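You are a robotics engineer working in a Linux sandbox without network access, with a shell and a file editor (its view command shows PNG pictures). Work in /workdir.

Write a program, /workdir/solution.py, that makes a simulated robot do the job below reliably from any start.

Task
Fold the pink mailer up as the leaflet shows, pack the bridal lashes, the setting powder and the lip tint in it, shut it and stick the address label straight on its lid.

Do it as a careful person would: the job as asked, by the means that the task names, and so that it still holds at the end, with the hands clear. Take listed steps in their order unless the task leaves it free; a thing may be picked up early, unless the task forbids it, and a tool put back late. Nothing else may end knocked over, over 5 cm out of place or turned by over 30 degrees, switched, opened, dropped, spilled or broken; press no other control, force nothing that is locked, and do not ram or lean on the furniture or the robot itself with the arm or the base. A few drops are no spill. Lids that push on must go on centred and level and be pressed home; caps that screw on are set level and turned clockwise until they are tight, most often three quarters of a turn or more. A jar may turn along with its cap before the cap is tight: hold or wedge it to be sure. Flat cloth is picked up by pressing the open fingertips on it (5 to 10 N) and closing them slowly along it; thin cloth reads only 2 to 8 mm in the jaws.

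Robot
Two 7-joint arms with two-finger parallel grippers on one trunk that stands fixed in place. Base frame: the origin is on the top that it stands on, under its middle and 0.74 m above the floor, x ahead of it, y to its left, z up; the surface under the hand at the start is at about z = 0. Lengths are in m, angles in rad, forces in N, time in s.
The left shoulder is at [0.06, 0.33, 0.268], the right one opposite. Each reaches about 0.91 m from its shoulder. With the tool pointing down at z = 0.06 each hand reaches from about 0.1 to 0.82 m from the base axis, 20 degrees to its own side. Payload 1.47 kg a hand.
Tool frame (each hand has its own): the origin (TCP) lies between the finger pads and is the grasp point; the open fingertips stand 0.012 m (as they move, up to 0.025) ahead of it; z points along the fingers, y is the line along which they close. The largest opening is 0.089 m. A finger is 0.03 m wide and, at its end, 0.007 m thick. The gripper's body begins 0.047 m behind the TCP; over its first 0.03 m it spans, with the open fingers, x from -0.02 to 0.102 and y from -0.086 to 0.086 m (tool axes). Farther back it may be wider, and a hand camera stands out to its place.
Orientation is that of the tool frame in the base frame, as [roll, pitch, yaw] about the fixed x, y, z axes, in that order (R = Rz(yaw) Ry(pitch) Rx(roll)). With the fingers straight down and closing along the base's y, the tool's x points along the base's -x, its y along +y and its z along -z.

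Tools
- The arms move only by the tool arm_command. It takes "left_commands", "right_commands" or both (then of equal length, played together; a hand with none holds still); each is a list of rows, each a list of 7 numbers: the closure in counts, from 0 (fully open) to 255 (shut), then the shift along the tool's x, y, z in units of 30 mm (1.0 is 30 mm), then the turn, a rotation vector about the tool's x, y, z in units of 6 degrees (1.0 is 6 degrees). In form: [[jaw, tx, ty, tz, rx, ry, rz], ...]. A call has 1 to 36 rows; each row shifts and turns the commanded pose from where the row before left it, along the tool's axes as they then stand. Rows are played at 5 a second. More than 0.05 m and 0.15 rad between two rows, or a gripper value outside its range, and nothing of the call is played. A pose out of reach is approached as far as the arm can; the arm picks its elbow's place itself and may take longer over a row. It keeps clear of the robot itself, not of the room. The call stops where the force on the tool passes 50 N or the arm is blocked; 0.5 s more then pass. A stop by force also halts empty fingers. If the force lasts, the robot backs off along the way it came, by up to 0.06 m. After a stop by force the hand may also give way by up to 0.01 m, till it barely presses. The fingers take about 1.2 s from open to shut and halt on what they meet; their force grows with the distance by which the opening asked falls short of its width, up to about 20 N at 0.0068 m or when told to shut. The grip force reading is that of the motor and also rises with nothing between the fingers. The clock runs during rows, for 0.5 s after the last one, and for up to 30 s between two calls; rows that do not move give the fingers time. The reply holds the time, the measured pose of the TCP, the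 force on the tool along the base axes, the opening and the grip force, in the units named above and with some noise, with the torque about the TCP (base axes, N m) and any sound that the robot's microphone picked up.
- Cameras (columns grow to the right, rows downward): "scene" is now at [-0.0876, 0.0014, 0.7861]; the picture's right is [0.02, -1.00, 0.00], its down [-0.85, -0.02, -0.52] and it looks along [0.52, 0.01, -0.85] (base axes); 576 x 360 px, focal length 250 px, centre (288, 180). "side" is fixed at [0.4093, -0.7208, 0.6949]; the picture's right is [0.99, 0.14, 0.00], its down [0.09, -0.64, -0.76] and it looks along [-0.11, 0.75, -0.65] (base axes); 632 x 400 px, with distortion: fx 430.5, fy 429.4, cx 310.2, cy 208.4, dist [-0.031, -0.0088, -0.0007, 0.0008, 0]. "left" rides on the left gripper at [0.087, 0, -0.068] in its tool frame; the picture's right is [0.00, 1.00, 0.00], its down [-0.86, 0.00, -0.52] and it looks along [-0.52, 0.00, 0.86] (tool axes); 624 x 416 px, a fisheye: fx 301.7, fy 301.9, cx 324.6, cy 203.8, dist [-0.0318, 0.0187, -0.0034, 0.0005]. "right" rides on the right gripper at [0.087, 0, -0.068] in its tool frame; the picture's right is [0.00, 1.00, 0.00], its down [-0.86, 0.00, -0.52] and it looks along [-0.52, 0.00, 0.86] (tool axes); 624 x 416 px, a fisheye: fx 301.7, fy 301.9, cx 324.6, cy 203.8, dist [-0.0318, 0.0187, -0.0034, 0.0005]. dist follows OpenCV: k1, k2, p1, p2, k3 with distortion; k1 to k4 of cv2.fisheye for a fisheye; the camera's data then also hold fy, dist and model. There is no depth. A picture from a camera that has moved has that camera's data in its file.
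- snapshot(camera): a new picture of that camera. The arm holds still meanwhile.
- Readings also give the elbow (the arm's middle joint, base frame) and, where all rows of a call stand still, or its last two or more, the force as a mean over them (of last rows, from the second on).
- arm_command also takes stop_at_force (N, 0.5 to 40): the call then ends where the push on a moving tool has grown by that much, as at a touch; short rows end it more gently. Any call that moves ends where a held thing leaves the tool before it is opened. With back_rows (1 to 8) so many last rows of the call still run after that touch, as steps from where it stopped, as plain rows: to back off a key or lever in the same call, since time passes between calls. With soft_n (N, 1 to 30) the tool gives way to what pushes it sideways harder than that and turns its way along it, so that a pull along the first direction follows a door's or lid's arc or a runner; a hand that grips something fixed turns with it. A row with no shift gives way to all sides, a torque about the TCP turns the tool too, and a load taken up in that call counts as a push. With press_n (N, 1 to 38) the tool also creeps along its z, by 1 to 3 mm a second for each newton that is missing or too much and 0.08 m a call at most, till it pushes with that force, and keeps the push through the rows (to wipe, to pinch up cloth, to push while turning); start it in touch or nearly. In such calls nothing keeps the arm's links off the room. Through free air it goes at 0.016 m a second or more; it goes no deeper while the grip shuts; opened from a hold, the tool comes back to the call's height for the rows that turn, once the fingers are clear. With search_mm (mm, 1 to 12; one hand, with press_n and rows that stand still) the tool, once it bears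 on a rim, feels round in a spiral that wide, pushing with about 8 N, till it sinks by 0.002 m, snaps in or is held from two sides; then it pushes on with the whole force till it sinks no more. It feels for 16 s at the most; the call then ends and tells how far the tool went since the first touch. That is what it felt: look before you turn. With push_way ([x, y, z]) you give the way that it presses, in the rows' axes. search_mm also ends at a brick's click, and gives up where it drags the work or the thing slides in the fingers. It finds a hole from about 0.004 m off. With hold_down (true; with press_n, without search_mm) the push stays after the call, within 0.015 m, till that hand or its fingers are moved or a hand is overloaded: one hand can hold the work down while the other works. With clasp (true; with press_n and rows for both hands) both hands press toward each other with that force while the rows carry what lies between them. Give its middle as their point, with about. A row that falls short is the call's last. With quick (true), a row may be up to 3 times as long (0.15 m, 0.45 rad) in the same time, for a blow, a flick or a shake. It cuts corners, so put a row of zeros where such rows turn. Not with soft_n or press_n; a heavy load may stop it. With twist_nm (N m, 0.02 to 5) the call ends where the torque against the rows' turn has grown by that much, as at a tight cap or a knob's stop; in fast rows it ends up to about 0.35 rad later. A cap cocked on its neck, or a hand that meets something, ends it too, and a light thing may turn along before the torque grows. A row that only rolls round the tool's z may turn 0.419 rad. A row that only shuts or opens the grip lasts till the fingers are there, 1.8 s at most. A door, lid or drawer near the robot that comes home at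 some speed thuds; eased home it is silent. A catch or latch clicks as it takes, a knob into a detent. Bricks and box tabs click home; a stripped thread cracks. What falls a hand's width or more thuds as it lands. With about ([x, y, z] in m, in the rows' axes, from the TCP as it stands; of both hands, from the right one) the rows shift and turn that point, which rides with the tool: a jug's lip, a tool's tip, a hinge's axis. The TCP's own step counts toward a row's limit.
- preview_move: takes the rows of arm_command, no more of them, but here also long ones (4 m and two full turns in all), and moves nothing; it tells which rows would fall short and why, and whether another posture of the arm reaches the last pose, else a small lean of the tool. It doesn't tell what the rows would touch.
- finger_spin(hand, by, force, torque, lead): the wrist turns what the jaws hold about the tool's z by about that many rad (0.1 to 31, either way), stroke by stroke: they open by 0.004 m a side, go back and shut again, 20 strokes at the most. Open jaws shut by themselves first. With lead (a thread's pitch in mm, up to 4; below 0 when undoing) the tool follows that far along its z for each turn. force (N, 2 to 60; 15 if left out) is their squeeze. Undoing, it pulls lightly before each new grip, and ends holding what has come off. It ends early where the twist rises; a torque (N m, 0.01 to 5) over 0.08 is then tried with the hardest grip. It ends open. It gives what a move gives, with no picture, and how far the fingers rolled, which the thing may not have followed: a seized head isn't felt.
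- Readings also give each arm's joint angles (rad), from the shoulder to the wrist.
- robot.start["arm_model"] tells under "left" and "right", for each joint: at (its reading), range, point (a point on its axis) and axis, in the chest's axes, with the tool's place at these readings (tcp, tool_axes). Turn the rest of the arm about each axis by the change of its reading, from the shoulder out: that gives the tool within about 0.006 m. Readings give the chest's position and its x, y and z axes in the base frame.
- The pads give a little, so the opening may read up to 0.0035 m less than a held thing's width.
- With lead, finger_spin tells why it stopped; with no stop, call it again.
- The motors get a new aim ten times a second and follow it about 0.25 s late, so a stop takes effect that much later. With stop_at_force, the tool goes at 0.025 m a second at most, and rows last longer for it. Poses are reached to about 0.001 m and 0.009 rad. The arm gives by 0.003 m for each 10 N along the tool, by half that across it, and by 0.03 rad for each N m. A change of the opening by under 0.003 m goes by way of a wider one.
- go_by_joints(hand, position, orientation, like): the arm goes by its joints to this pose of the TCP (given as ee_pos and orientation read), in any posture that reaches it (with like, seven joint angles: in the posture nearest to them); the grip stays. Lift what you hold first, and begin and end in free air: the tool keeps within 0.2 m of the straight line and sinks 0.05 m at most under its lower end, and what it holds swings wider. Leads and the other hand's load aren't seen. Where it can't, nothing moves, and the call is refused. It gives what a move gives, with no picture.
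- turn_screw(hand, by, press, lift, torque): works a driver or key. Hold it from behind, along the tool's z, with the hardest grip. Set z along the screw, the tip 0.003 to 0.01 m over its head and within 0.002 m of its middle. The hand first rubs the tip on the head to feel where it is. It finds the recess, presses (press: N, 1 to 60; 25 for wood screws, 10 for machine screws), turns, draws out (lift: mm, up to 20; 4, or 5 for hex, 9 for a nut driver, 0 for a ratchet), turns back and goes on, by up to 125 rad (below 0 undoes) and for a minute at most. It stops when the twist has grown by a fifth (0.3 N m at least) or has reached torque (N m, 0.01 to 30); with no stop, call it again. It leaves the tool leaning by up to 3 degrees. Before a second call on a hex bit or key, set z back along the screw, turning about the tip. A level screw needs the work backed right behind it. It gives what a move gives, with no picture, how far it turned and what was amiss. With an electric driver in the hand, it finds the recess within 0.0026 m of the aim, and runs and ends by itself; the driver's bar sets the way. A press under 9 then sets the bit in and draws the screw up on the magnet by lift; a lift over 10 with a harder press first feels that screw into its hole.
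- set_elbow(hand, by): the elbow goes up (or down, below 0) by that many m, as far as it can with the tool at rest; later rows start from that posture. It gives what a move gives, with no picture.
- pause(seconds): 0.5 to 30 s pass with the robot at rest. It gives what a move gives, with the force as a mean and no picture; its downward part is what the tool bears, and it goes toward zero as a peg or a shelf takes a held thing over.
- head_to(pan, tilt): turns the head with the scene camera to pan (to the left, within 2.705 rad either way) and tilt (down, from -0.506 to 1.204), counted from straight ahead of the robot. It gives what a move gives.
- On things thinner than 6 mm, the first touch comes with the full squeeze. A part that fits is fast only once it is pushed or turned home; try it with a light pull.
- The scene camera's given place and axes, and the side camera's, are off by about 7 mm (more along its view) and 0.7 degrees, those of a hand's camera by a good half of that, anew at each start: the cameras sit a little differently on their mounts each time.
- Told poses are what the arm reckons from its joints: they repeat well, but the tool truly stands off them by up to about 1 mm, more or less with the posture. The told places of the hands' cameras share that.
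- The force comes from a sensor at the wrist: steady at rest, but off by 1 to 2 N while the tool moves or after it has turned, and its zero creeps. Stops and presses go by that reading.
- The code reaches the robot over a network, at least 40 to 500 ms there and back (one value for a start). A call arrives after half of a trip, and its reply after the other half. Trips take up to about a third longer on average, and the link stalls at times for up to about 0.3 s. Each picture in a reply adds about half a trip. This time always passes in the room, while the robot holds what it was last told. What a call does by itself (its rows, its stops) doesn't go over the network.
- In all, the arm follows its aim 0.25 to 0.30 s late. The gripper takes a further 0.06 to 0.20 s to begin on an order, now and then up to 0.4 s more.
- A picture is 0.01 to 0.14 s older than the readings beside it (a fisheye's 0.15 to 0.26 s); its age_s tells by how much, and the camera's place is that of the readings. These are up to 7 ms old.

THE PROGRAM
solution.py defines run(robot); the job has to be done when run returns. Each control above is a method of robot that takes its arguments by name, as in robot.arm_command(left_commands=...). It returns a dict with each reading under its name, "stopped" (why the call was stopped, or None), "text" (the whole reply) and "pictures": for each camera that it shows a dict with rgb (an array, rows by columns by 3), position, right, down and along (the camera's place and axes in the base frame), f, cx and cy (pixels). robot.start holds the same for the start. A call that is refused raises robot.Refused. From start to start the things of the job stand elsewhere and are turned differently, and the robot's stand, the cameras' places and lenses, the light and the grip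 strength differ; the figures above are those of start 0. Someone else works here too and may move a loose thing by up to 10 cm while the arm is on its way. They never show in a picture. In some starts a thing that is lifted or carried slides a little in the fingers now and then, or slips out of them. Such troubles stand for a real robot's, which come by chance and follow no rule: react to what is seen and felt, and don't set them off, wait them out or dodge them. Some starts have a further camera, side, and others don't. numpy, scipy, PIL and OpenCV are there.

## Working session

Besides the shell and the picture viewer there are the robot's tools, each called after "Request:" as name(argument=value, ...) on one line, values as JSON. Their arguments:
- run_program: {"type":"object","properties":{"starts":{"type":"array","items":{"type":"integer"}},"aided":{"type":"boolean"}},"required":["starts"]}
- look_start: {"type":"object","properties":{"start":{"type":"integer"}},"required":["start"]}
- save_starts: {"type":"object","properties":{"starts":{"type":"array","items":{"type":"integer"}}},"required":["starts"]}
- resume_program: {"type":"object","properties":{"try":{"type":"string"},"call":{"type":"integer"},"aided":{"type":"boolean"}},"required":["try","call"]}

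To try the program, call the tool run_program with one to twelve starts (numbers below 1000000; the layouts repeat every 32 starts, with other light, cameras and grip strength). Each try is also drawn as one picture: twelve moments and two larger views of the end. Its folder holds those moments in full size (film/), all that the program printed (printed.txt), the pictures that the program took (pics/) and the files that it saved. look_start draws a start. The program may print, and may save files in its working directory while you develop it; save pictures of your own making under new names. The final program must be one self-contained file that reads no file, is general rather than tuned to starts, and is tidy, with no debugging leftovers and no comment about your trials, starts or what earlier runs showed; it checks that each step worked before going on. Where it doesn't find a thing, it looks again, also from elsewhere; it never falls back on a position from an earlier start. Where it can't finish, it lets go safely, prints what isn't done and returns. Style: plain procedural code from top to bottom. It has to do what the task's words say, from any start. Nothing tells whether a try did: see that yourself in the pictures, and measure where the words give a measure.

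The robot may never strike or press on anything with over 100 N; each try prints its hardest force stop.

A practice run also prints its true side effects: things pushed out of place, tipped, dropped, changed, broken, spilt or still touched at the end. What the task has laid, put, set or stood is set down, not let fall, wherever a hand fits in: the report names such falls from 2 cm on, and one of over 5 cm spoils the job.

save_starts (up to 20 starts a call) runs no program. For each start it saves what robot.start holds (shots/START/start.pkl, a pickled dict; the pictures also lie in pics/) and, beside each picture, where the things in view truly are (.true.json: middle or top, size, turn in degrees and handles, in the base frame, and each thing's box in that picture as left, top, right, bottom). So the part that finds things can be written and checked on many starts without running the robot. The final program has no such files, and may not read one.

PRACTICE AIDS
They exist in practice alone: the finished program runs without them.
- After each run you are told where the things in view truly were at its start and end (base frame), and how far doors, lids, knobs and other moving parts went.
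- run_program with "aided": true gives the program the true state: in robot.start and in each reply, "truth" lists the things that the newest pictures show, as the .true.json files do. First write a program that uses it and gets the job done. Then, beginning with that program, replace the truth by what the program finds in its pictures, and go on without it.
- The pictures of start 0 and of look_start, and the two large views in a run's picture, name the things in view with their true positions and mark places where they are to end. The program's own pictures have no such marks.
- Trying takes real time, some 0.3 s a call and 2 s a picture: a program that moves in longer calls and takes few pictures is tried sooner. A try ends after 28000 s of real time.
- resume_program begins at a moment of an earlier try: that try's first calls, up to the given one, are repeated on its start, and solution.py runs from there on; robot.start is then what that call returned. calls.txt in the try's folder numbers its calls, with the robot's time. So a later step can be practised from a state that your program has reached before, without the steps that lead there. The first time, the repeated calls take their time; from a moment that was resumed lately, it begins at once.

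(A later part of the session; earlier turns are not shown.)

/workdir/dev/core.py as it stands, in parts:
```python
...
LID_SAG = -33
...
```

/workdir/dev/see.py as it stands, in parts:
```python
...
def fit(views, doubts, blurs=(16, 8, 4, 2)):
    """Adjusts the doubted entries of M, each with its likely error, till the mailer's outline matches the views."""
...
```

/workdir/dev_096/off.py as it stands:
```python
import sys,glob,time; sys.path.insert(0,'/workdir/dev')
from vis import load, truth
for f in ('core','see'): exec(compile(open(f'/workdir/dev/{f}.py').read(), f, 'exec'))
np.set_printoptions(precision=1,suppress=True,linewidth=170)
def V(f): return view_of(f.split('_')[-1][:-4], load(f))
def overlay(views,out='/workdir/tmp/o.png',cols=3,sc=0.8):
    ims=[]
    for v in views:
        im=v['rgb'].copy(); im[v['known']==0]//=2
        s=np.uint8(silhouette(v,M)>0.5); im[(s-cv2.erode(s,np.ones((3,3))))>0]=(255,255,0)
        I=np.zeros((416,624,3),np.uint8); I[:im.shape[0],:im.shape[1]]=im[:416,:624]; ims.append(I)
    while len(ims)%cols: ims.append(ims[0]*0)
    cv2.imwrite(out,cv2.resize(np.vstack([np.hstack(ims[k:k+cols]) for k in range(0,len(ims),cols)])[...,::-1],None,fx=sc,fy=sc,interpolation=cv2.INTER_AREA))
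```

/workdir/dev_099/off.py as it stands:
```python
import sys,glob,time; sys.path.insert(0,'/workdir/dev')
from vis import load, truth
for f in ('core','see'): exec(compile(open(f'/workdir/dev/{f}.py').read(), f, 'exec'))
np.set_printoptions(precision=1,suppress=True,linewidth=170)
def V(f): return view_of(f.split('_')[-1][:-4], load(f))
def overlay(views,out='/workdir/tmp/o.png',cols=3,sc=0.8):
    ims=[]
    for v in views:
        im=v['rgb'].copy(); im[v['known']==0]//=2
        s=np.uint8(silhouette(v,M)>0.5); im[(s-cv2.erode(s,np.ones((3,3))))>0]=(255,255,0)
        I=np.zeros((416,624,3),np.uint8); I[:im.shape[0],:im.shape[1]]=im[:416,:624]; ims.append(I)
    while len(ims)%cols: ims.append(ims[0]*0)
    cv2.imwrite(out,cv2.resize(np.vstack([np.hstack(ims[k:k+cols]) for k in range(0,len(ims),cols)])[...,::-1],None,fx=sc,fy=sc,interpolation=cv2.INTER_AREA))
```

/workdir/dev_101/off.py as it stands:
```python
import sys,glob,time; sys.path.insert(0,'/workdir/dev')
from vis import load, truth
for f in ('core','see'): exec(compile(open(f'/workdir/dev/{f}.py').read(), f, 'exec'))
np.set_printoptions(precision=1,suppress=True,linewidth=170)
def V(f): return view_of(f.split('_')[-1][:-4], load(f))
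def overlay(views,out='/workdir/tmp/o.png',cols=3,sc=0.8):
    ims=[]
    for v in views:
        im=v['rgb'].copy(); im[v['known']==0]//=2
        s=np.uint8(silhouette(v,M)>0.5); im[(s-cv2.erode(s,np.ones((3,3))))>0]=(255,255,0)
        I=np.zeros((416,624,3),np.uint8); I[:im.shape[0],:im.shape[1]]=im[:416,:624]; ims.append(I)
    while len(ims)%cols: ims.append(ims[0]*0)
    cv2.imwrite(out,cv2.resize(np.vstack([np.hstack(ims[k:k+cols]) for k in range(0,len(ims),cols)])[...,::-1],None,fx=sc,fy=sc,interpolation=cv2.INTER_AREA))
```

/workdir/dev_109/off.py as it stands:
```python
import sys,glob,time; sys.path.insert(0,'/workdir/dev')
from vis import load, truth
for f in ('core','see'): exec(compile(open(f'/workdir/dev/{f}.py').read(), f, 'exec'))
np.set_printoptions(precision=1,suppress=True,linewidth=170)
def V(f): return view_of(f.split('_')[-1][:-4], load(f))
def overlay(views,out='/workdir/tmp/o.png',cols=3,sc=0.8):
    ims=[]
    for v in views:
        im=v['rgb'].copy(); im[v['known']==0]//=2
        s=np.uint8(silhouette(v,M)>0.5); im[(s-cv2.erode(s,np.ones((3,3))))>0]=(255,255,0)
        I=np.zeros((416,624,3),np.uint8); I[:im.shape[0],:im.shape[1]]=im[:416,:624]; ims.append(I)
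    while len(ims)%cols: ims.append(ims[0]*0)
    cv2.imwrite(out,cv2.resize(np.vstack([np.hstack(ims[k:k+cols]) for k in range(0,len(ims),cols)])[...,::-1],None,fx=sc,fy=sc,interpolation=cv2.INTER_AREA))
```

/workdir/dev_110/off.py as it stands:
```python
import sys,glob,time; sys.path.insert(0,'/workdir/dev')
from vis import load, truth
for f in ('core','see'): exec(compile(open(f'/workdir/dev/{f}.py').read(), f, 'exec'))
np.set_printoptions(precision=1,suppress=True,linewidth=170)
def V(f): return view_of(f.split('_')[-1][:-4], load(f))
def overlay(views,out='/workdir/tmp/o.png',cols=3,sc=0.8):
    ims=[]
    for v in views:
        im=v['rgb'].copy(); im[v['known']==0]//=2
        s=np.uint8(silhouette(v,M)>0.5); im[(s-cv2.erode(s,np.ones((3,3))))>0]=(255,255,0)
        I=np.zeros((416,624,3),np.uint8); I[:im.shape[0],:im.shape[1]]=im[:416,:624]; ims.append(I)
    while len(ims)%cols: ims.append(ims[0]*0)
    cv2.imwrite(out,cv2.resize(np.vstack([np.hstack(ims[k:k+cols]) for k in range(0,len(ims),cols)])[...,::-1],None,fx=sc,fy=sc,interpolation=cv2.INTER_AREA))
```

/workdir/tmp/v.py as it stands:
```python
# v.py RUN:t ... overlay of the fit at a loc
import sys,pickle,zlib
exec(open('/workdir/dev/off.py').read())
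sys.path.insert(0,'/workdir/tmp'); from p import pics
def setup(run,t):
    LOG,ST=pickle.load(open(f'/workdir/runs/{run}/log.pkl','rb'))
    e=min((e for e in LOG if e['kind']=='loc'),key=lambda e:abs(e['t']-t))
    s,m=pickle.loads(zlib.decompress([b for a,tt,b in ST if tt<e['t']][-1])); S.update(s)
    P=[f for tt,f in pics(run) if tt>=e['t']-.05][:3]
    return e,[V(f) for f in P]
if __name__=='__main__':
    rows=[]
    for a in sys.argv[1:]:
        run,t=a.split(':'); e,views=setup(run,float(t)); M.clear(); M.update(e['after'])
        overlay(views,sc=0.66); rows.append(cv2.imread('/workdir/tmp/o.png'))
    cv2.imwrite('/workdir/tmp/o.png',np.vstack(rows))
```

```bash
tail -n +11 /tmp/bash_jobs.1000/f2d1d499a3c0/stdout | sed 's/lever_\[[^]]*\] //; s/ fold_w\[[^]]*\]//g; s/ bend_t\[[^]]*\]//; s/ close_\[[^]]*\]//; s/ right_\[[^]]*\]//; s/edge //' | cut -c1-260
```

```text
0 485 t527 push_b[384,60,94:5] fold_e[414,110,79:12] raise_[12] fold_e[444,60,79:12] raise_[12] presen[374,70,109:12] 
1 485 t536 push_b[381,-33,73:5] fold_e[451,17,78:12] raise_[441,-13,83:12] fold_e[401,-73,93:12] raise_[401,-83,88:12] presen[351,-63,113:12] 
     l.fold_e276:j3=172 l.fold_e278:j3=171
3 485 t527 push_b[384,55,94:5] fold_e[384,125,84:12] raise_[12] fold_e[414,55,79:12] raise_[12] presen[374,65,109:12] 
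4 435 t520 push_b[381,11,83:5] fold_e[371,1,113:12] raise_[12] fold_e[391,-79,93:12] raise_[12] presen[311,-99,108:12] 
     l.fold_e276:j3=171 l.fold_e278:j3=171
5 485 t534 push_b[385,-31,73:4]{card11 r0.0tw14 r0.1tw14} fold_e[405,-31,118:12] raise_[12] fold_e[405,-111,98:12] raise_[9] presen[345,-21,108:12] 
     l.fold_e276:j3=183 l.fold_e278:j3=183 l.roll_s349:j3=153 l.roll_s350:j3=155 l.roll_s351:j3=156 l.let_go16:j3=153 l.park10:j3=157
10 485 t527 push_b[382,50,92:5] fold_e[412,100,82:12] raise_[12] fold_e[442,20,77:12] raise_[12] presen[372,10,112:12] 
12 485 t532 push_b[399,55,90:5] fold_e[449,105,75:12] raise_[12] fold_e[449,-15,100:12] raise_[12] presen[339,-5,105:12] 
13 435 t542 push_b[370,21,85:5] fold_e[400,81,85:12] raise_[12] fold_e[370,141,65:12] raise_[12] presen[340,51,100:12] 
14 435 t518 push_b[382,1,81:5] fold_e[402,81,86:12] raise_[12] fold_e[382,1,71:12] raise_[12] presen[332,21,101:12] 
15 485 t529 push_b[392,54,94:5] fold_e[442,104,74:12] raise_[12] fold_e[452,-26,89:12] raise_[12] presen[372,-26,114:12] 
17 485 t527 push_b[423,43,89:5] fold_e[423,93,79:12] raise_[12] fold_e[443,33,79:12] raise_[12] presen[363,23,109:12] 
20 395 t520 push_b[368,72,97:-1]{r0.18reach7 r0.6tw14 r0.0tw14} fold_e[328,72,117:12] raise_[12] fold_e[368,2,87:12] raise_[12] presen[298,-18,97:12] 
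21 485 t543 push_b[385,-18,77:5] fold_e[455,22,77:11] raise_[455,-8,87:12] fold_e[455,-78,107:12] raise_[445,-78,102:12] presen[355,-48,112:12] 
     r.fold_e276:j3=174 r.fold_e278:j3=173
22 485 t543 push_b[405,-32,75:5] fold_e[445,18,80:12] raise_[445,-32,85:12] fold_e[445,-112,100:12] raise_[9] presen[365,-52,115:12] 
24 395 t518 push_b[355,37,88:0]{r0.18reach6 r0.0room10 r0.0reach13} fold_e[325,37,123:12] raise_[12] fold_e[345,-23,83:12] raise_[12] presen[305,-13,98:12] 
25 435 t520 push_b[371,4,81:5] fold_e[401,64,86:12] raise_[12] fold_e[381,-36,71:12] raise_[12] presen[311,-76,106:12] 
26 485 t530 push_b[5]{r0.18reach12 r0.0tw14 r0.1tw14} fold_e[413,116,81:12] raise_[12] fold_e[433,16,71:12] raise_[12] presen[353,26,106:12] 
27 435 t516 push_b[377,-11,78:5] fold_e[397,59,88:12] raise_[12] fold_e[387,-11,73:12] raise_[12] presen[337,9,103:12] 
28 435 t534 push_b[390,45,89:5] fold_e[400,95,84:12] raise_[12] fold_e[400,-45,89:12] raise_[12] presen[320,-45,104:12] 
30 485 t531 push_b[389,-14,78:5] fold_e[439,36,83:12] raise_[12] fold_e[429,-64,68:12] raise_[12] presen[359,-44,113:12] 
31 485 t535 push_b[439,55,86:5] fold_e[439,115,81:12] raise_[11] fold_e[449,-15,101:12] raise_[12] presen[359,-25,111:12] 
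2 435 t518 push_b[380,19,83:5] fold_e[390,79,88:12] raise_[12] fold_e[380,29,68:12] raise_[12] presen[330,-11,103:11] 
```

```bash
cd /workdir
mkdir -p dev_111 && cp dev/*.py dev_111/
```

```text
(no output)
```

Request:
run_program(starts=[102,119,135,136,144,146,147,137,139,157,133,152], aided=true)

```text
start 102: the program ran to its end; ended at 1258 s after 546 calls; force stops 0; side effects: none; picture: runs/111_start102/film.png
truly, at the start (base frame, m): pink mailer middle [0.113, 0.135, 0.002], turned -86.0 degrees; bridal lashes middle [0.196, 0.425, 0.013], turned -85.0 degrees; pink mailer inside top [0.117, 0.135, 0.003], turned -86.0 degrees; setting powder middle [0.352, 0.44, 0.013], turned -85.0 degrees; lip tint middle [0.274, 0.432, 0.014], turned -85.0 degrees; address label middle [0.073, -0.189, 0.076], turned -85.0 degrees; leaflet middle [0.557, 0.137, 0.133], turned -89.0 degrees; pink mailer tuck flap middle [0.364, 0.151, 0.002], turned to -0.0 degrees (shut 90.0, open 0.0); pink mailer right lid wing middle [0.29, 0.039, 0.002], turned to 0.0 degrees (shut 90.0, open 0.0); pink mailer lid middle [0.283, 0.146, 0.002], turned to -0.0 degrees (shut 90.0, open 0.0); pink mailer right back ear middle [0.205, 0.028, 0.002], turned to 0.0 degrees (shut 90.0, open 0.0); pink mailer left lid wing middle [0.275, 0.253, 0.002], turned to 0.0 degrees (shut 90.0, open 0.0); pink mailer back wall middle [0.199, 0.14, 0.002], turned to -0.0 degrees (shut 90.0, open 0.0); folded pyjama top middle [0.324, 0.722, 0.031], turned -90.0 degrees; shorts middle [0.608, -0.231, 0.028], its own corners (two of the hem, then the upper outer ends) [[0.533, -0.238, 0.001], [0.623, -0.138, 0.002], [0.573, -0.181, 0.023], [0.708, -0.192, 0.001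]], the middle of its top edge [0.669, -0.177, 0.017], 20% lying open; pink mailer left back ear middle [0.19, 0.253, 0.002], turned to 0.0 degrees (shut 90.0, open 0.0)
truly, at the end (base frame, m): address label middle [0.073, -0.189, 0.076], turned -85.0 degrees; pink mailer left wall top middle [0.281, 0.078, 0.071], turned to 82.8 degrees (shut 90.0, open 0.0); pink mailer right wall top middle [0.284, -0.103, 0.071], turned to 80.9 degrees (shut 90.0, open 0.0); pink mailer left outer wall middle [0.281, 0.081, 0.036], turned to 89.7 degrees (shut 90.0, open 0.0); pink mailer right outer wall middle [0.284, -0.106, 0.036], turned to 89.7 degrees (shut 90.0, open 0.0); pink mailer left inner wall middle [0.281, 0.074, 0.038], turned to 96.6 degrees (shut 90.0, open 0.0); pink mailer right lid wing middle [0.285, -0.09, 0.045], turned to 99.6 degrees (shut 90.0, open 0.0); pink mailer right inner wall middle [0.284, -0.099, 0.038], turned to 98.4 degrees (shut 90.0, open 0.0); label feeder middle [0.133, -0.183, 0.038], turned -85.0 degrees; folded shorts middle [0.34, -0.448, 0.024], turned 0.0 degrees; pink mailer lid middle [0.283, -0.013, 0.07], turned to 89.2 degrees (shut 90.0, open 0.0); folded shorts middle [0.34, -0.455, 0.008], turned 0.0 degrees; order tray middle [0.276, 0.432, 0.006], turned -85.0 degrees; leaflet middle [0.557, 0.137, 0.133], turned -89.0 degrees; pink mailer tuck flap middle [0.233, -0.013, 0.039], turned to 90.5 degrees (shut 90.0, open 0.0); pink mailer back wall middle [0.333, -0.012, 0.036], turned to 91.1 degrees (shut 90.0, open 0.0)
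truly, parts that move: pink mailer tuck flap turns from 90 (shut) to 0 (open) degrees: -0 at the start, -26.7 to 114.6 on the way, 90.5 at the end; pink mailer right lid wing turns from 90 (shut) to 0 (open) degrees: 0 at the start, -0.1 to 172 on the way, 99.6 at the end; pink mailer lid turns from 90 (shut) to 0 (open) degrees: -0 at the start, -70.4 to 89.9 on the way, 89.2 at the end; pink mailer right back ear turns from 90 (shut) to 0 (open) degrees: 0 at the start, -63 to 167.3 on the way, 89.8 at the end; pink mailer left lid wing turns from 90 (shut) to 0 (open) degrees: 0 at the start, 0 to 172 on the way, 99.6 at the end; pink mailer back wall turns from 90 (shut) to 0 (open) degrees: -0 at the start, -0.1 to 157.7 on the way, 91.1 at the end; pink mailer left back ear turns from 90 (shut) to 0 (open) degrees: 0 at the start, -34 to 168 on the way, 89.5 at the end; pink mailer left inner wall turns from 90 (shut) to 0 (open) degrees: -0 at the start, -0 to 109.1 on the way, 96.6 at the end
Trying to pack the bridal lashes: it is not seen in the mailer.
Trying to make room for the label: a hand was stopped on its way.
Trying to make room for the label: a hand was stopped on its way.
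Trying to make room for the label: a hand was stopped on its way.
Trying to make room for the label: a hand was stopped on its way.
Not done: make room for the label, take the label, lay the label on, press the label down.

start 119: the program ran to its end; ended at 1179 s after 498 calls; force stops 0; side effects: none; picture: runs/111_start119/film.png
truly, at the start (base frame, m): pink mailer middle [0.122, -0.159, 0.002], turned -108.0 degrees; bridal lashes middle [0.025, 0.19, 0.013], turned -90.0 degrees; pink mailer inside top [0.126, -0.16, 0.003], turned -108.0 degrees; setting powder middle [0.181, 0.19, 0.013], turned -90.0 degrees; lip tint middle [0.103, 0.19, 0.014], turned -90.0 degrees; address label middle [0.056, -0.494, 0.076], turned -82.0 degrees; leaflet middle [0.528, -0.113, 0.133], turned -81.0 degrees; pink mailer left lid wing middle [0.316, -0.109, 0.002], turned to 0.0 degrees (shut 90.0, open 0.0); shorts middle [0.608, -0.531, 0.028], its own corners (two of the hem, then the upper outer ends) [[0.533, -0.539, 0.001], [0.623, -0.438, 0.002], [0.573, -0.481, 0.023], [0.707, -0.492, 0.001]], the middle of its top edge [0.669, -0.477, 0.017], 20% lying open; pink mailer left back ear middle [0.237, -0.078, 0.002], turned to 0.0 degrees (shut 90.0, open 0.0); pink mailer tuck flap middle [0.361, -0.236, 0.002], turned to -0.0 degrees (shut 90.0, open 0.0); pyjama top middle [0.629, 0.206, 0.035], its own corners (two of the hem, then the upper outer ends) [[0.653, 0.146, 0.001], [0.606, 0.197, 0.001], [0.64, 0.312, 0.001], [0.668, 0.231, 0.001]], the middle of its top edge [0.65, 0.222, 0.077], 17% lying open; pink mailer lid middle [0.284, -0.211, 0.002], turned to -0.0 degrees (shut 90.0, open 0.0); pink mailer left inner wall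 middle [0.184, 0.034, 0.002], turned to -0.0 degrees (shut 90.0, open 0.0); pink mailer left wall top middle [0.173, -0.001, 0.002], turned to -0.0 degrees (shut 90.0, open 0.0); pink mailer right lid wing middle [0.25, -0.313, 0.002], turned to 0.0 degrees (shut 90.0, open 0.0)
truly, at the end (base frame, m): pink mailer middle [0.245, -0.015, 0.002], turned 36.0 degrees; bridal lashes middle [0.238, -0.014, 0.029], turned 35.0 degrees; pink mailer inside top [0.242, -0.012, 0.003], turned 36.0 degrees; setting powder middle [0.241, -0.01, 0.012], turned -145.0 degrees; lip tint middle [0.238, -0.014, 0.047], turned 36.0 degrees; address label middle [0.238, -0.015, 0.07], turned 36.0 degrees; pink mailer right wall top middle [0.318, 0.037, 0.071], turned to 89.9 degrees (shut 90.0, open 0.0); pink mailer right back ear middle [0.302, 0.06, 0.034], turned to 89.5 degrees (shut 90.0, open 0.0); pink mailer left wall top middle [0.171, -0.067, 0.07], turned to 93.1 degrees (shut 90.0, open 0.0); pink mailer left front ear middle [0.188, -0.091, 0.035], turned to 89.5 degrees (shut 90.0, open 0.0); pink mailer right lid wing middle [0.306, 0.032, 0.043], turned to 100.4 degrees (shut 90.0, open 0.0); pink mailer right outer wall middle [0.321, 0.039, 0.036], turned to 89.6 degrees (shut 90.0, open 0.0); folded pyjama top middle [0.325, 0.422, 0.031], turned -90.0 degrees; pink mailer right inner wall middle [0.315, 0.035, 0.037], turned to 89.5 degrees (shut 90.0, open 0.0); pink mailer front wall middle [0.275, -0.057, 0.036], turned to 89.1 degrees (shut 90.0, open 0.0); order tray middle [0.105, 0.19, 0.006], turned -90.0 degrees
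truly, parts that move: pink mailer left lid wing turns from 90 (shut) to 0 (open) degrees: 0 at the start, -0.2 to 172 on the way, 100 at the end; pink mailer left back ear turns from 90 (shut) to 0 (open) degrees: 0 at the start, -51.1 to 161.5 on the way, 89.5 at the end; pink mailer tuck flap turns from 90 (shut) to 0 (open) degrees: -0 at the start, -26.1 to 114.6 on the way, 88.1 at the end; pink mailer lid turns from 90 (shut) to 0 (open) degrees: -0 at the start, -68 to 91.5 on the way, 91.5 at the end; pink mailer left inner wall turns from 90 (shut) to 0 (open) degrees: -0 at the start, -0 to 109.3 on the way, 86.3 at the end; pink mailer left wall top turns from 90 (shut) to 0 (open) degrees: -0 at the start, -0 to 93.1 on the way, 93.1 at the end; pink mailer right lid wing turns from 90 (shut) to 0 (open) degrees: 0 at the start, 0 to 172 on the way, 100.4 at the end; pink mailer right back ear turns from 90 (shut) to 0 (open) degrees: 0 at the start, -51.1 to 166.1 on the way, 89.5 at the end
The mailer is folded, packed, shut and labelled.

start 135: the program ran to its end; ended at 999 s after 497 calls; force stops 0; side effects: none; picture: runs/111_start135/film.png
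truly, at the start (base frame, m): pink mailer middle [0.085, 0.156, 0.002], turned -98.0 degrees; bridal lashes middle [0.034, 0.536, 0.013], turned -88.0 degrees; pink mailer inside top [0.089, 0.155, 0.003], turned -98.0 degrees; setting powder middle [0.19, 0.54, 0.013], turned -88.0 degrees; lip tint middle [0.112, 0.538, 0.014], turned -88.0 degrees; address label middle [0.095, -0.164, 0.076], turned -63.0 degrees; leaflet middle [0.587, 0.241, 0.133], turned -93.0 degrees; pink mailer tuck flap middle [0.333, 0.12, 0.002], turned to -0.0 degrees (shut 90.0, open 0.0); pink mailer lid middle [0.253, 0.132, 0.002], turned to -0.0 degrees (shut 90.0, open 0.0); pink mailer right lid wing middle [0.237, 0.025, 0.002], turned to 0.0 degrees (shut 90.0, open 0.0); shorts middle [0.608, -0.181, 0.028], its own corners (two of the hem, then the upper outer ends) [[0.533, -0.189, 0.001], [0.623, -0.088, 0.002], [0.573, -0.131, 0.023], [0.707, -0.142, 0.001]], the middle of its top edge [0.669, -0.127, 0.017], 20% lying open; pink mailer left lid wing middle [0.268, 0.238, 0.002], turned to 0.0 degrees (shut 90.0, open 0.0); order tray middle [0.114, 0.538, 0.006], turned -88.0 degrees; pink mailer back wall middle [0.17, 0.144, 0.002], turned to -0.0 degrees (shut 90.0, open 0.0); folded pyjama top middle [0.325, 0.772, 0.031], turned -90.0 degrees; pink mailer right back ear middle [0.152, 0.032, 0.002], turned to 0.0 degrees (shut 90.0, open 0.0)
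truly, at the end (base frame, m): pink mailer middle [0.298, 0.062, 0.002], turned 38.0 degrees; bridal lashes middle [0.286, 0.063, 0.029], turned -142.0 degrees; pink mailer inside top [0.296, 0.065, 0.003], turned 38.0 degrees; setting powder middle [0.286, 0.074, 0.012], turned 128.0 degrees; lip tint middle [0.29, 0.067, 0.047], turned -142.0 degrees; address label middle [0.294, 0.063, 0.07], turned 37.0 degrees; label feeder middle [0.149, -0.136, 0.038], turned -63.0 degrees; pink mailer right wall top middle [0.369, 0.118, 0.071], turned to 89.4 degrees (shut 90.0, open 0.0); pink mailer left wall top middle [0.227, 0.007, 0.071], turned to 89.9 degrees (shut 90.0, open 0.0); pink mailer left front ear middle [0.245, -0.016, 0.035], turned to 89.6 degrees (shut 90.0, open 0.0); pink mailer right back ear middle [0.352, 0.14, 0.034], turned to 89.6 degrees (shut 90.0, open 0.0); pink mailer right lid wing middle [0.358, 0.112, 0.043], turned to 99.1 degrees (shut 90.0, open 0.0); pink mailer right outer wall middle [0.372, 0.12, 0.036], turned to 89.6 degrees (shut 90.0, open 0.0); pink mailer left lid wing middle [0.236, 0.016, 0.043], turned to 99.3 degrees (shut 90.0, open 0.0); pink mailer left outer wall middle [0.225, 0.004, 0.036], turned to 89.6 degrees (shut 90.0, open 0.0); pink mailer right inner wall middle [0.366, 0.116, 0.037], turned to 90.0 degrees (shut 90.0, open 0.0)
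truly, parts that move: pink mailer tuck flap turns from 90 (shut) to 0 (open) degrees: -0 at the start, -26.2 to 114.6 on the way, 88.1 at the end; pink mailer lid turns from 90 (shut) to 0 (open) degrees: -0 at the start, -68.7 to 91.5 on the way, 91.5 at the end; pink mailer right lid wing turns from 90 (shut) to 0 (open) degrees: 0 at the start, -0.5 to 172 on the way, 99.1 at the end; pink mailer left lid wing turns from 90 (shut) to 0 (open) degrees: 0 at the start, 0 to 172 on the way, 99.3 at the end; pink mailer back wall turns from 90 (shut) to 0 (open) degrees: -0 at the start, -0.1 to 160.2 on the way, 91.1 at the end; pink mailer right back ear turns from 90 (shut) to 0 (open) degrees: 0 at the start, -70.9 to 172 on the way, 89.6 at the end; pink mailer left back ear turns from 90 (shut) to 0 (open) degrees: 0 at the start, -70.9 to 169 on the way, 90 at the end; pink mailer left inner wall turns from 90 (shut) to 0 (open) degrees: -0 at the start, -0 to 109.8 on the way, 89.5 at the end
The mailer is folded, packed, shut and labelled.

start 136: the program ran to its end; ended at 731 s after 370 calls; force stops 0; side effects: none; picture: runs/111_start136/film.png
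truly, at the start (base frame, m): pink mailer middle [0.119, 0.165, 0.002], turned -79.0 degrees; bridal lashes middle [0.03, 0.494, 0.013], turned -92.0 degrees; pink mailer inside top [0.123, 0.166, 0.003], turned -79.0 degrees; setting powder middle [0.186, 0.488, 0.013], turned -92.0 degrees; lip tint middle [0.108, 0.491, 0.014], turned -92.0 degrees; address label middle [0.013, -0.161, 0.076], turned -91.0 degrees; leaflet middle [0.578, 0.193, 0.133], turned -90.0 degrees; pink mailer right lid wing middle [0.306, 0.091, 0.002], turned to 0.0 degrees (shut 90.0, open 0.0); pink mailer tuck flap middle [0.366, 0.212, 0.002], turned to -0.0 degrees (shut 90.0, open 0.0); pink mailer lid middle [0.287, 0.197, 0.002], turned to -0.0 degrees (shut 90.0, open 0.0); pink mailer right back ear middle [0.223, 0.07, 0.002], turned to 0.0 degrees (shut 90.0, open 0.0); pink mailer back wall middle [0.204, 0.181, 0.002], turned to -0.0 degrees (shut 90.0, open 0.0); folded pyjama top middle [0.325, 0.722, 0.031], turned -90.0 degrees; pink mailer left lid wing middle [0.267, 0.302, 0.002], turned to 0.0 degrees (shut 90.0, open 0.0); order tray middle [0.11, 0.491, 0.006], turned -92.0 degrees; folded pyjama top middle [0.322, 0.716, 0.01], turned -91.0 degrees
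truly, at the end (base frame, m): pink mailer middle [0.334, 0.086, 0.002], turned -100.0 degrees; bridal lashes middle [0.157, 0.483, 0.013], turned -95.0 degrees; pink mailer inside top [0.338, 0.086, 0.003], turned -100.0 degrees; setting powder middle [0.346, 0.085, 0.012], turned -10.0 degrees; lip tint middle [0.195, 0.502, 0.014], turned -95.0 degrees; address label middle [0.013, -0.161, 0.076], turned -91.0 degrees; pink mailer right lid wing middle [0.398, -0.034, 0.113], turned to -0.1 degrees (shut 90.0, open 0.0); pink mailer left lid wing middle [0.434, 0.178, 0.113], turned to 1.0 degrees (shut 90.0, open 0.0); pink mailer left wall top middle [0.349, 0.175, 0.071], turned to 89.4 degrees (shut 90.0, open 0.0); pink mailer right wall top middle [0.319, -0.003, 0.071], turned to 89.1 degrees (shut 90.0, open 0.0); pink mailer tuck flap middle [0.453, 0.066, 0.185], turned to 4.9 degrees (shut 90.0, open 0.0); pink mailer right back ear middle [0.351, -0.008, 0.037], turned to 89.4 degrees (shut 90.0, open 0.0); pink mailer left front ear middle [0.32, 0.18, 0.035], turned to 89.4 degrees (shut 90.0, open 0.0); pink mailer right outer wall middle [0.318, -0.006, 0.036], turned to 89.6 degrees (shut 90.0, open 0.0); pink mailer left inner wall middle [0.349, 0.171, 0.037], turned to 90.0 degrees (shut 90.0, open 0.0); pink mailer left back ear middle [0.381, 0.169, 0.037], turned to 89.6 degrees (shut 90.0, open 0.0)
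truly, parts that move: pink mailer right lid wing turns from 90 (shut) to 0 (open) degrees: 0 at the start, -0.1 to 0.7 on the way, -0.1 at the end; pink mailer tuck flap turns from 90 (shut) to 0 (open) degrees: -0 at the start, -26.6 to 112.4 on the way, 4.9 at the end; pink mailer lid turns from 90 (shut) to 0 (open) degrees: -0 at the start, -57.1 to 9.9 on the way, -22.8 at the end; pink mailer right back ear turns from 90 (shut) to 0 (open) degrees: 0 at the start, -71.7 to 167.4 on the way, 89.4 at the end; pink mailer back wall turns from 90 (shut) to 0 (open) degrees: -0 at the start, -0.1 to 160.4 on the way, 83.4 at the end; pink mailer left lid wing turns from 90 (shut) to 0 (open) degrees: 0 at the start, 0 to 1.2 on the way, 1 at the end; pink mailer left back ear turns from 90 (shut) to 0 (open) degrees: 0 at the start, -71.7 to 170.6 on the way, 89.6 at the end; pink mailer left outer wall turns from 90 (shut) to 0 (open) degrees: -0 at the start, -0 to 90.4 on the way, 89.6 at the end
Trying to pack the bridal lashes: the fingers missed it.
Trying to pack the bridal lashes: the fingers missed it.
Trying to pack the bridal lashes: the fingers missed it.
Trying to pack the bridal lashes: the fingers missed it.
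Not done: pack the bridal lashes, pack the lip tint, fold one wing, fold the other wing, bend the tuck flap, shut the lid, make room for the label, take the label, lay the label on, press the label down.

start 144: the program ran to its end; ended at 1131 s after 530 calls; force stops 1, the hardest at 50 N; side effects: none; picture: runs/111_start144/film.png
truly, at the start (base frame, m): pink mailer middle [0.13, 0.165, 0.002], turned -60.0 degrees; bridal lashes middle [0.025, 0.49, 0.013], turned -90.0 degrees; pink mailer inside top [0.133, 0.167, 0.003], turned -60.0 degrees; setting powder middle [0.181, 0.49, 0.013], turned -90.0 degrees; lip tint middle [0.103, 0.49, 0.014], turned -90.0 degrees; address label middle [0.091, -0.215, 0.076], turned -69.0 degrees; folded shorts middle [0.34, -0.448, 0.024], turned 0.0 degrees; folded shorts middle [0.34, -0.455, 0.008], turned 0.0 degrees; shorts middle [0.608, -0.231, 0.028], its own corners (two of the hem, then the upper outer ends) [[0.533, -0.239, 0.001], [0.623, -0.138, 0.002], [0.573, -0.181, 0.023], [0.707, -0.192, 0.001]], the middle of its top edge [0.669, -0.177, 0.017], 20% lying open; folded pyjama top middle [0.325, 0.722, 0.031], turned -90.0 degrees; order tray middle [0.105, 0.49, 0.006], turned -90.0 degrees; folded pyjama top middle [0.322, 0.716, 0.01], turned -91.0 degrees; label feeder middle [0.148, -0.192, 0.038], turned -69.0 degrees
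truly, at the end (base frame, m): pink mailer middle [0.302, 0.008, 0.002], turned 36.0 degrees; bridal lashes middle [0.293, 0.008, 0.029], turned -144.0 degrees; lip tint middle [0.284, 0.002, 0.047], turned -144.0 degrees; address label middle [0.295, 0.011, 0.071], turned 35.0 degrees; label feeder middle [0.148, -0.192, 0.038], turned -69.0 degrees; pink mailer left wall top middle [0.229, -0.045, 0.071], turned to 89.4 degrees (shut 90.0, open 0.0); pink mailer right wall top middle [0.375, 0.061, 0.071], turned to 89.2 degrees (shut 90.0, open 0.0); pink mailer right lid wing middle [0.364, 0.055, 0.044], turned to 99.7 degrees (shut 90.0, open 0.0); pink mailer left lid wing middle [0.238, -0.037, 0.044], turned to 99.5 degrees (shut 90.0, open 0.0); pink mailer left outer wall middle [0.226, -0.047, 0.036], turned to 89.6 degrees (shut 90.0, open 0.0); pink mailer right outer wall middle [0.377, 0.063, 0.036], turned to 89.6 degrees (shut 90.0, open 0.0); pink mailer left inner wall middle [0.232, -0.043, 0.037], turned to 90.0 degrees (shut 90.0, open 0.0); pink mailer front wall middle [0.332, -0.034, 0.036], turned to 89.2 degrees (shut 90.0, open 0.0); pink mailer right inner wall middle [0.371, 0.059, 0.037], turned to 90.2 degrees (shut 90.0, open 0.0); pink mailer tuck flap middle [0.331, -0.032, 0.037], turned to 89.2 degrees (shut 90.0, open 0.0); pink mailer back wall middle [0.272, 0.049, 0.036], turned to 91.1 degrees (shut 90.0, open 0.0)
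truly, parts that move: pink mailer tuck flap turns from 90 (shut) to 0 (open) degrees: -0 at the start, -27.8 to 114.6 on the way, 89.2 at the end; pink mailer left lid wing turns from 90 (shut) to 0 (open) degrees: 0 at the start, 0 to 172 on the way, 99.5 at the end; pink mailer lid turns from 90 (shut) to 0 (open) degrees: -0 at the start, -66.9 to 90.5 on the way, 90.4 at the end; pink mailer left back ear turns from 90 (shut) to 0 (open) degrees: 0 at the start, -28.1 to 166 on the way, 90 at the end; pink mailer back wall turns from 90 (shut) to 0 (open) degrees: -0 at the start, -0.1 to 154.4 on the way, 91.1 at the end; pink mailer right lid wing turns from 90 (shut) to 0 (open) degrees: 0 at the start, -0.4 to 172 on the way, 99.7 at the end; pink mailer left inner wall turns from 90 (shut) to 0 (open) degrees: -0 at the start, -0 to 103.4 on the way, 90 at the end; pink mailer right inner wall turns from 90 (shut) to 0 (open) degrees: -0 at the start, -0.1 to 108.9 on the way, 90.2 at the end
Trying to raise the back wall: a hand was stopped on its way.
The mailer is folded, packed, shut and labelled.

start 146: the program ran to its end; ended at 1048 s after 498 calls; force stops 0; side effects: none; picture: runs/111_start146/film.png
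truly, at the start (base frame, m): pink mailer middle [0.069, 0.164, 0.002], turned -88.0 degrees; bridal lashes middle [0.029, 0.487, 0.013], turned -93.0 degrees; pink mailer inside top [0.073, 0.164, 0.003], turned -88.0 degrees; setting powder middle [0.185, 0.478, 0.013], turned -93.0 degrees; lip tint middle [0.107, 0.482, 0.014], turned -93.0 degrees; address label middle [0.101, -0.183, 0.076], turned -67.0 degrees; leaflet middle [0.524, 0.185, 0.133], turned -78.0 degrees; folded pyjama top middle [0.324, 0.722, 0.031], turned -90.0 degrees; pink mailer tuck flap middle [0.32, 0.174, 0.002], turned to -0.0 degrees (shut 90.0, open 0.0); folded pyjama top middle [0.321, 0.716, 0.01], turned -91.0 degrees; pink mailer right lid wing middle [0.243, 0.064, 0.002], turned to 0.0 degrees (shut 90.0, open 0.0); order tray middle [0.109, 0.482, 0.006], turned -93.0 degrees; shorts middle [0.608, -0.231, 0.028], its own corners (two of the hem, then the upper outer ends) [[0.533, -0.238, 0.001], [0.623, -0.138, 0.002], [0.573, -0.181, 0.023], [0.708, -0.192, 0.001]], the middle of its top edge [0.669, -0.177, 0.017], 20% lying open; pink mailer lid middle [0.239, 0.171, 0.002], turned to -0.0 degrees (shut 90.0, open 0.0)
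truly, at the end (base frame, m): pink mailer middle [0.229, 0.127, 0.002], turned 50.0 degrees; bridal lashes middle [0.22, 0.125, 0.029], turned -129.0 degrees; setting powder middle [0.217, 0.136, 0.012], turned 141.0 degrees; lip tint middle [0.22, 0.127, 0.047], turned -129.0 degrees; address label middle [0.223, 0.128, 0.07], turned 49.0 degrees; label feeder middle [0.157, -0.159, 0.038], turned -67.0 degrees; pink mailer right wall top middle [0.287, 0.197, 0.071], turned to 89.4 degrees (shut 90.0, open 0.0); pink mailer left wall top middle [0.171, 0.058, 0.071], turned to 90.6 degrees (shut 90.0, open 0.0); pink mailer right back ear middle [0.265, 0.215, 0.034], turned to 89.6 degrees (shut 90.0, open 0.0); pink mailer left front ear middle [0.194, 0.039, 0.035], turned to 89.4 degrees (shut 90.0, open 0.0); pink mailer right outer wall middle [0.289, 0.199, 0.036], turned to 89.6 degrees (shut 90.0, open 0.0); pink mailer right lid wing middle [0.277, 0.188, 0.043], turned to 99.5 degrees (shut 90.0, open 0.0); pink mailer right inner wall middle [0.284, 0.194, 0.037], turned to 90.0 degrees (shut 90.0, open 0.0); pink mailer left outer wall middle [0.169, 0.055, 0.036], turned to 89.6 degrees (shut 90.0, open 0.0); pink mailer left lid wing middle [0.178, 0.069, 0.043], turned to 99.9 degrees (shut 90.0, open 0.0); pink mailer left inner wall middle [0.174, 0.061, 0.037], turned to 88.8 degrees (shut 90.0, open 0.0)
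truly, parts that move: pink mailer tuck flap turns from 90 (shut) to 0 (open) degrees: -0 at the start, -27 to 114.6 on the way, 88.1 at the end; pink mailer right lid wing turns from 90 (shut) to 0 (open) degrees: 0 at the start, 0 to 172 on the way, 99.5 at the end; pink mailer lid turns from 90 (shut) to 0 (open) degrees: -0 at the start, -69.4 to 91.5 on the way, 91.5 at the end; pink mailer left lid wing turns from 90 (shut) to 0 (open) degrees: 0 at the start, 0 to 172 on the way, 99.9 at the end; pink mailer left back ear turns from 90 (shut) to 0 (open) degrees: 0 at the start, -32.1 to 166 on the way, 89.4 at the end; pink mailer back wall turns from 90 (shut) to 0 (open) degrees: -0 at the start, -0.1 to 156.7 on the way, 91.1 at the end; pink mailer left inner wall turns from 90 (shut) to 0 (open) degrees: -0 at the start, -0 to 100.6 on the way, 88.8 at the end; pink mailer left outer wall turns from 90 (shut) to 0 (open) degrees: -0 at the start, -0.4 to 90.4 on the way, 89.6 at the end
The mailer is folded, packed, shut and labelled.

start 147: the program ran to its end; ended at 921 s after 458 calls; force stops 0; side effects: none; picture: runs/111_start147/film.png
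truly, at the start (base frame, m): pink mailer middle [0.111, 0.164, 0.002], turned -65.0 degrees; bridal lashes middle [0.013, 0.537, 0.013], turned -88.0 degrees; pink mailer inside top [0.115, 0.166, 0.003], turned -65.0 degrees; setting powder middle [0.169, 0.544, 0.013], turned -88.0 degrees; lip tint middle [0.091, 0.541, 0.014], turned -88.0 degrees; address label middle [0.039, -0.121, 0.076], turned -88.0 degrees; leaflet middle [0.537, 0.227, 0.133], turned -88.0 degrees; pink mailer right lid wing middle [0.31, 0.14, 0.002], turned to 0.0 degrees (shut 90.0, open 0.0); pink mailer right back ear middle [0.236, 0.098, 0.002], turned to 0.0 degrees (shut 90.0, open 0.0); pink mailer tuck flap middle [0.338, 0.272, 0.002], turned to -0.0 degrees (shut 90.0, open 0.0); pink mailer lid middle [0.265, 0.237, 0.002], turned to -0.0 degrees (shut 90.0, open 0.0); shorts middle [0.608, -0.181, 0.028], its own corners (two of the hem, then the upper outer ends) [[0.533, -0.189, 0.001], [0.623, -0.088, 0.002], [0.573, -0.131, 0.023], [0.707, -0.142, 0.001]], the middle of its top edge [0.669, -0.127, 0.017], 20% lying open; pink mailer right inner wall middle [0.198, -0.019, 0.002], turned to -0.0 degrees (shut 90.0, open 0.0); pink mailer right wall top middle [0.182, 0.014, 0.002], turned to -0.0 degrees (shut 90.0, open 0.0); pink mailer right outer wall middle [0.166, 0.049, 0.002], turned to -0.0 degrees (shut 90.0, open 0.0); pink mailer back wall middle [0.189, 0.201, 0.002], turned to -0.0 degrees (shut 90.0, open 0.0)
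truly, at the end (base frame, m): pink mailer middle [0.267, 0.059, 0.002], turned -85.0 degrees; bridal lashes middle [0.268, 0.062, 0.029], turned 96.0 degrees; pink mailer inside top [0.271, 0.06, 0.003], turned -85.0 degrees; setting powder middle [0.274, 0.061, 0.012], turned 7.0 degrees; lip tint middle [0.268, 0.071, 0.047], turned 95.0 degrees; address label middle [0.039, -0.121, 0.076], turned -88.0 degrees; pink mailer left lid wing middle [0.315, 0.14, 0.126], turned to 102.5 degrees (shut 90.0, open 0.0); pink mailer left wall top middle [0.259, 0.149, 0.07], turned to 94.1 degrees (shut 90.0, open 0.0); pink mailer right lid wing middle [0.328, -0.013, 0.126], turned to 100.2 degrees (shut 90.0, open 0.0); pink mailer right wall top middle [0.275, -0.031, 0.071], turned to 90.3 degrees (shut 90.0, open 0.0); pink mailer tuck flap middle [0.38, 0.069, 0.186], turned to 5.3 degrees (shut 90.0, open 0.0); pink mailer left outer wall middle [0.259, 0.152, 0.036], turned to 89.6 degrees (shut 90.0, open 0.0); pink mailer left back ear middle [0.288, 0.151, 0.035], turned to 89.5 degrees (shut 90.0, open 0.0); pink mailer left inner wall middle [0.26, 0.145, 0.036], turned to 85.3 degrees (shut 90.0, open 0.0); pink mailer left front ear middle [0.23, 0.146, 0.035], turned to 89.5 degrees (shut 90.0, open 0.0); pink mailer lid middle [0.343, 0.066, 0.114], turned to -29.0 degrees (shut 90.0, open 0.0)
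truly, parts that move: pink mailer right lid wing turns from 90 (shut) to 0 (open) degrees: 0 at the start, 0 to 172 on the way, 100.2 at the end; pink mailer right back ear turns from 90 (shut) to 0 (open) degrees: 0 at the start, -62.7 to 164.6 on the way, 89.5 at the end; pink mailer tuck flap turns from 90 (shut) to 0 (open) degrees: -0 at the start, -27.9 to 116 on the way, 5.3 at the end; pink mailer lid turns from 90 (shut) to 0 (open) degrees: -0 at the start, -62 to 10.4 on the way, -29 at the end; pink mailer right inner wall turns from 90 (shut) to 0 (open) degrees: -0 at the start, -0 to 108.5 on the way, 89.1 at the end; pink mailer right wall top turns from 90 (shut) to 0 (open) degrees: -0 at the start, -0 to 90.6 on the way, 90.3 at the end; pink mailer right outer wall turns from 90 (shut) to 0 (open) degrees: -0 at the start, -0 to 90.5 on the way, 89.6 at the end; pink mailer back wall turns from 90 (shut) to 0 (open) degrees: -0 at the start, -0.1 to 157.6 on the way, 89.6 at the end
Trying to pack the lip tint: it is not seen in the mailer.
Trying to pack the lip tint: it is no longer there.
Trying to fold the other wing: the wing was not caught.
Trying to fold the other wing: the mailer does not look as it should.
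Trying to fold the other wing: the mailer does not look as it should.
Trying to fold the other wing: the mailer does not look as it should.
Not done: fold the other wing, bend the tuck flap, shut the lid, make room for the label, take the label, lay the label on, press the label down.

start 137: the program ran to its end; ended at 1148 s after 487 calls; force stops 0; side effects: none; picture: runs/111_start137/film.png
truly, at the start (base frame, m): pink mailer middle [0.108, -0.166, 0.002], turned -79.0 degrees; bridal lashes middle [0.029, 0.188, 0.013], turned -90.0 degrees; pink mailer inside top [0.112, -0.165, 0.003], turned -79.0 degrees; setting powder middle [0.185, 0.188, 0.013], turned -90.0 degrees; lip tint middle [0.107, 0.188, 0.014], turned -90.0 degrees; address label middle [0.022, -0.465, 0.076], turned -110.0 degrees; leaflet middle [0.572, -0.113, 0.133], turned -100.0 degrees; pink mailer tuck flap middle [0.355, -0.118, 0.002], turned to -0.0 degrees (shut 90.0, open 0.0); pink mailer left lid wing middle [0.255, -0.028, 0.002], turned to 0.0 degrees (shut 90.0, open 0.0); pink mailer lid middle [0.276, -0.134, 0.002], turned to -0.0 degrees (shut 90.0, open 0.0); pyjama top middle [0.629, 0.206, 0.035], its own corners (two of the hem, then the upper outer ends) [[0.653, 0.147, 0.001], [0.606, 0.197, 0.001], [0.639, 0.312, 0.001], [0.668, 0.231, 0.001]], the middle of its top edge [0.65, 0.222, 0.077], 17% lying open; pink mailer right lid wing middle [0.296, -0.239, 0.002], turned to 0.0 degrees (shut 90.0, open 0.0); shorts middle [0.608, -0.531, 0.028], its own corners (two of the hem, then the upper outer ends) [[0.533, -0.538, 0.001], [0.624, -0.438, 0.002], [0.573, -0.481, 0.023], [0.708, -0.492, 0.001]], the middle of its top edge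 [0.669, -0.477, 0.017], 20% lying open; pink mailer left back ear middle [0.17, -0.039, 0.002], turned to 0.0 degrees (shut 90.0, open 0.0); pink mailer back wall middle [0.193, -0.15, 0.002], turned to -0.0 degrees (shut 90.0, open 0.0); folded shorts middle [0.34, -0.748, 0.024], turned 0.0 degrees
truly, at the end (base frame, m): pink mailer middle [0.274, -0.032, 0.002], turned 31.0 degrees; bridal lashes middle [0.268, -0.03, 0.029], turned 32.0 degrees; pink mailer inside top [0.272, -0.029, 0.003], turned 31.0 degrees; setting powder middle [0.267, -0.022, 0.012], turned -58.0 degrees; lip tint middle [0.267, -0.031, 0.047], turned 31.0 degrees; address label middle [0.267, -0.03, 0.07], turned 30.0 degrees; pink mailer left wall top middle [0.197, -0.079, 0.071], turned to 90.6 degrees (shut 90.0, open 0.0); pink mailer right wall top middle [0.351, 0.014, 0.071], turned to 90.4 degrees (shut 90.0, open 0.0); pink mailer right back ear middle [0.336, 0.038, 0.034], turned to 89.5 degrees (shut 90.0, open 0.0); pink mailer front wall middle [0.301, -0.077, 0.036], turned to 89.2 degrees (shut 90.0, open 0.0); pink mailer back wall middle [0.247, 0.011, 0.036], turned to 91.1 degrees (shut 90.0, open 0.0); pink mailer tuck flap middle [0.299, -0.074, 0.035], turned to 88.1 degrees (shut 90.0, open 0.0); pink mailer right lid wing middle [0.339, 0.01, 0.043], turned to 100.2 degrees (shut 90.0, open 0.0); order tray middle [0.109, 0.188, 0.006], turned -90.0 degrees; pink mailer left lid wing middle [0.207, -0.071, 0.043], turned to 100.7 degrees (shut 90.0, open 0.0); pink mailer left outer wall middle [0.194, -0.081, 0.036], turned to 89.6 degrees (shut 90.0, open 0.0)
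truly, parts that move: pink mailer tuck flap turns from 90 (shut) to 0 (open) degrees: -0 at the start, -26 to 114.6 on the way, 88.1 at the end; pink mailer left lid wing turns from 90 (shut) to 0 (open) degrees: 0 at the start, 0 to 172 on the way, 100.7 at the end; pink mailer lid turns from 90 (shut) to 0 (open) degrees: -0 at the start, -69.7 to 91.5 on the way, 91.5 at the end; pink mailer right lid wing turns from 90 (shut) to 0 (open) degrees: 0 at the start, 0 to 172 on the way, 100.2 at the end; pink mailer left back ear turns from 90 (shut) to 0 (open) degrees: 0 at the start, -73.2 to 167.6 on the way, 89.9 at the end; pink mailer back wall turns from 90 (shut) to 0 (open) degrees: -0 at the start, -0.1 to 160.9 on the way, 91.1 at the end; pink mailer right back ear turns from 90 (shut) to 0 (open) degrees: 0 at the start, -73.2 to 166.5 on the way, 89.5 at the end; pink mailer right inner wall turns from 90 (shut) to 0 (open) degrees: -0 at the start, -0 to 100 on the way, 89 at the end
The mailer is folded, packed, shut and labelled.

start 139: the program ran to its end; ended at 1011 s after 500 calls; force stops 0; side effects: none; picture: runs/111_start139/film.png
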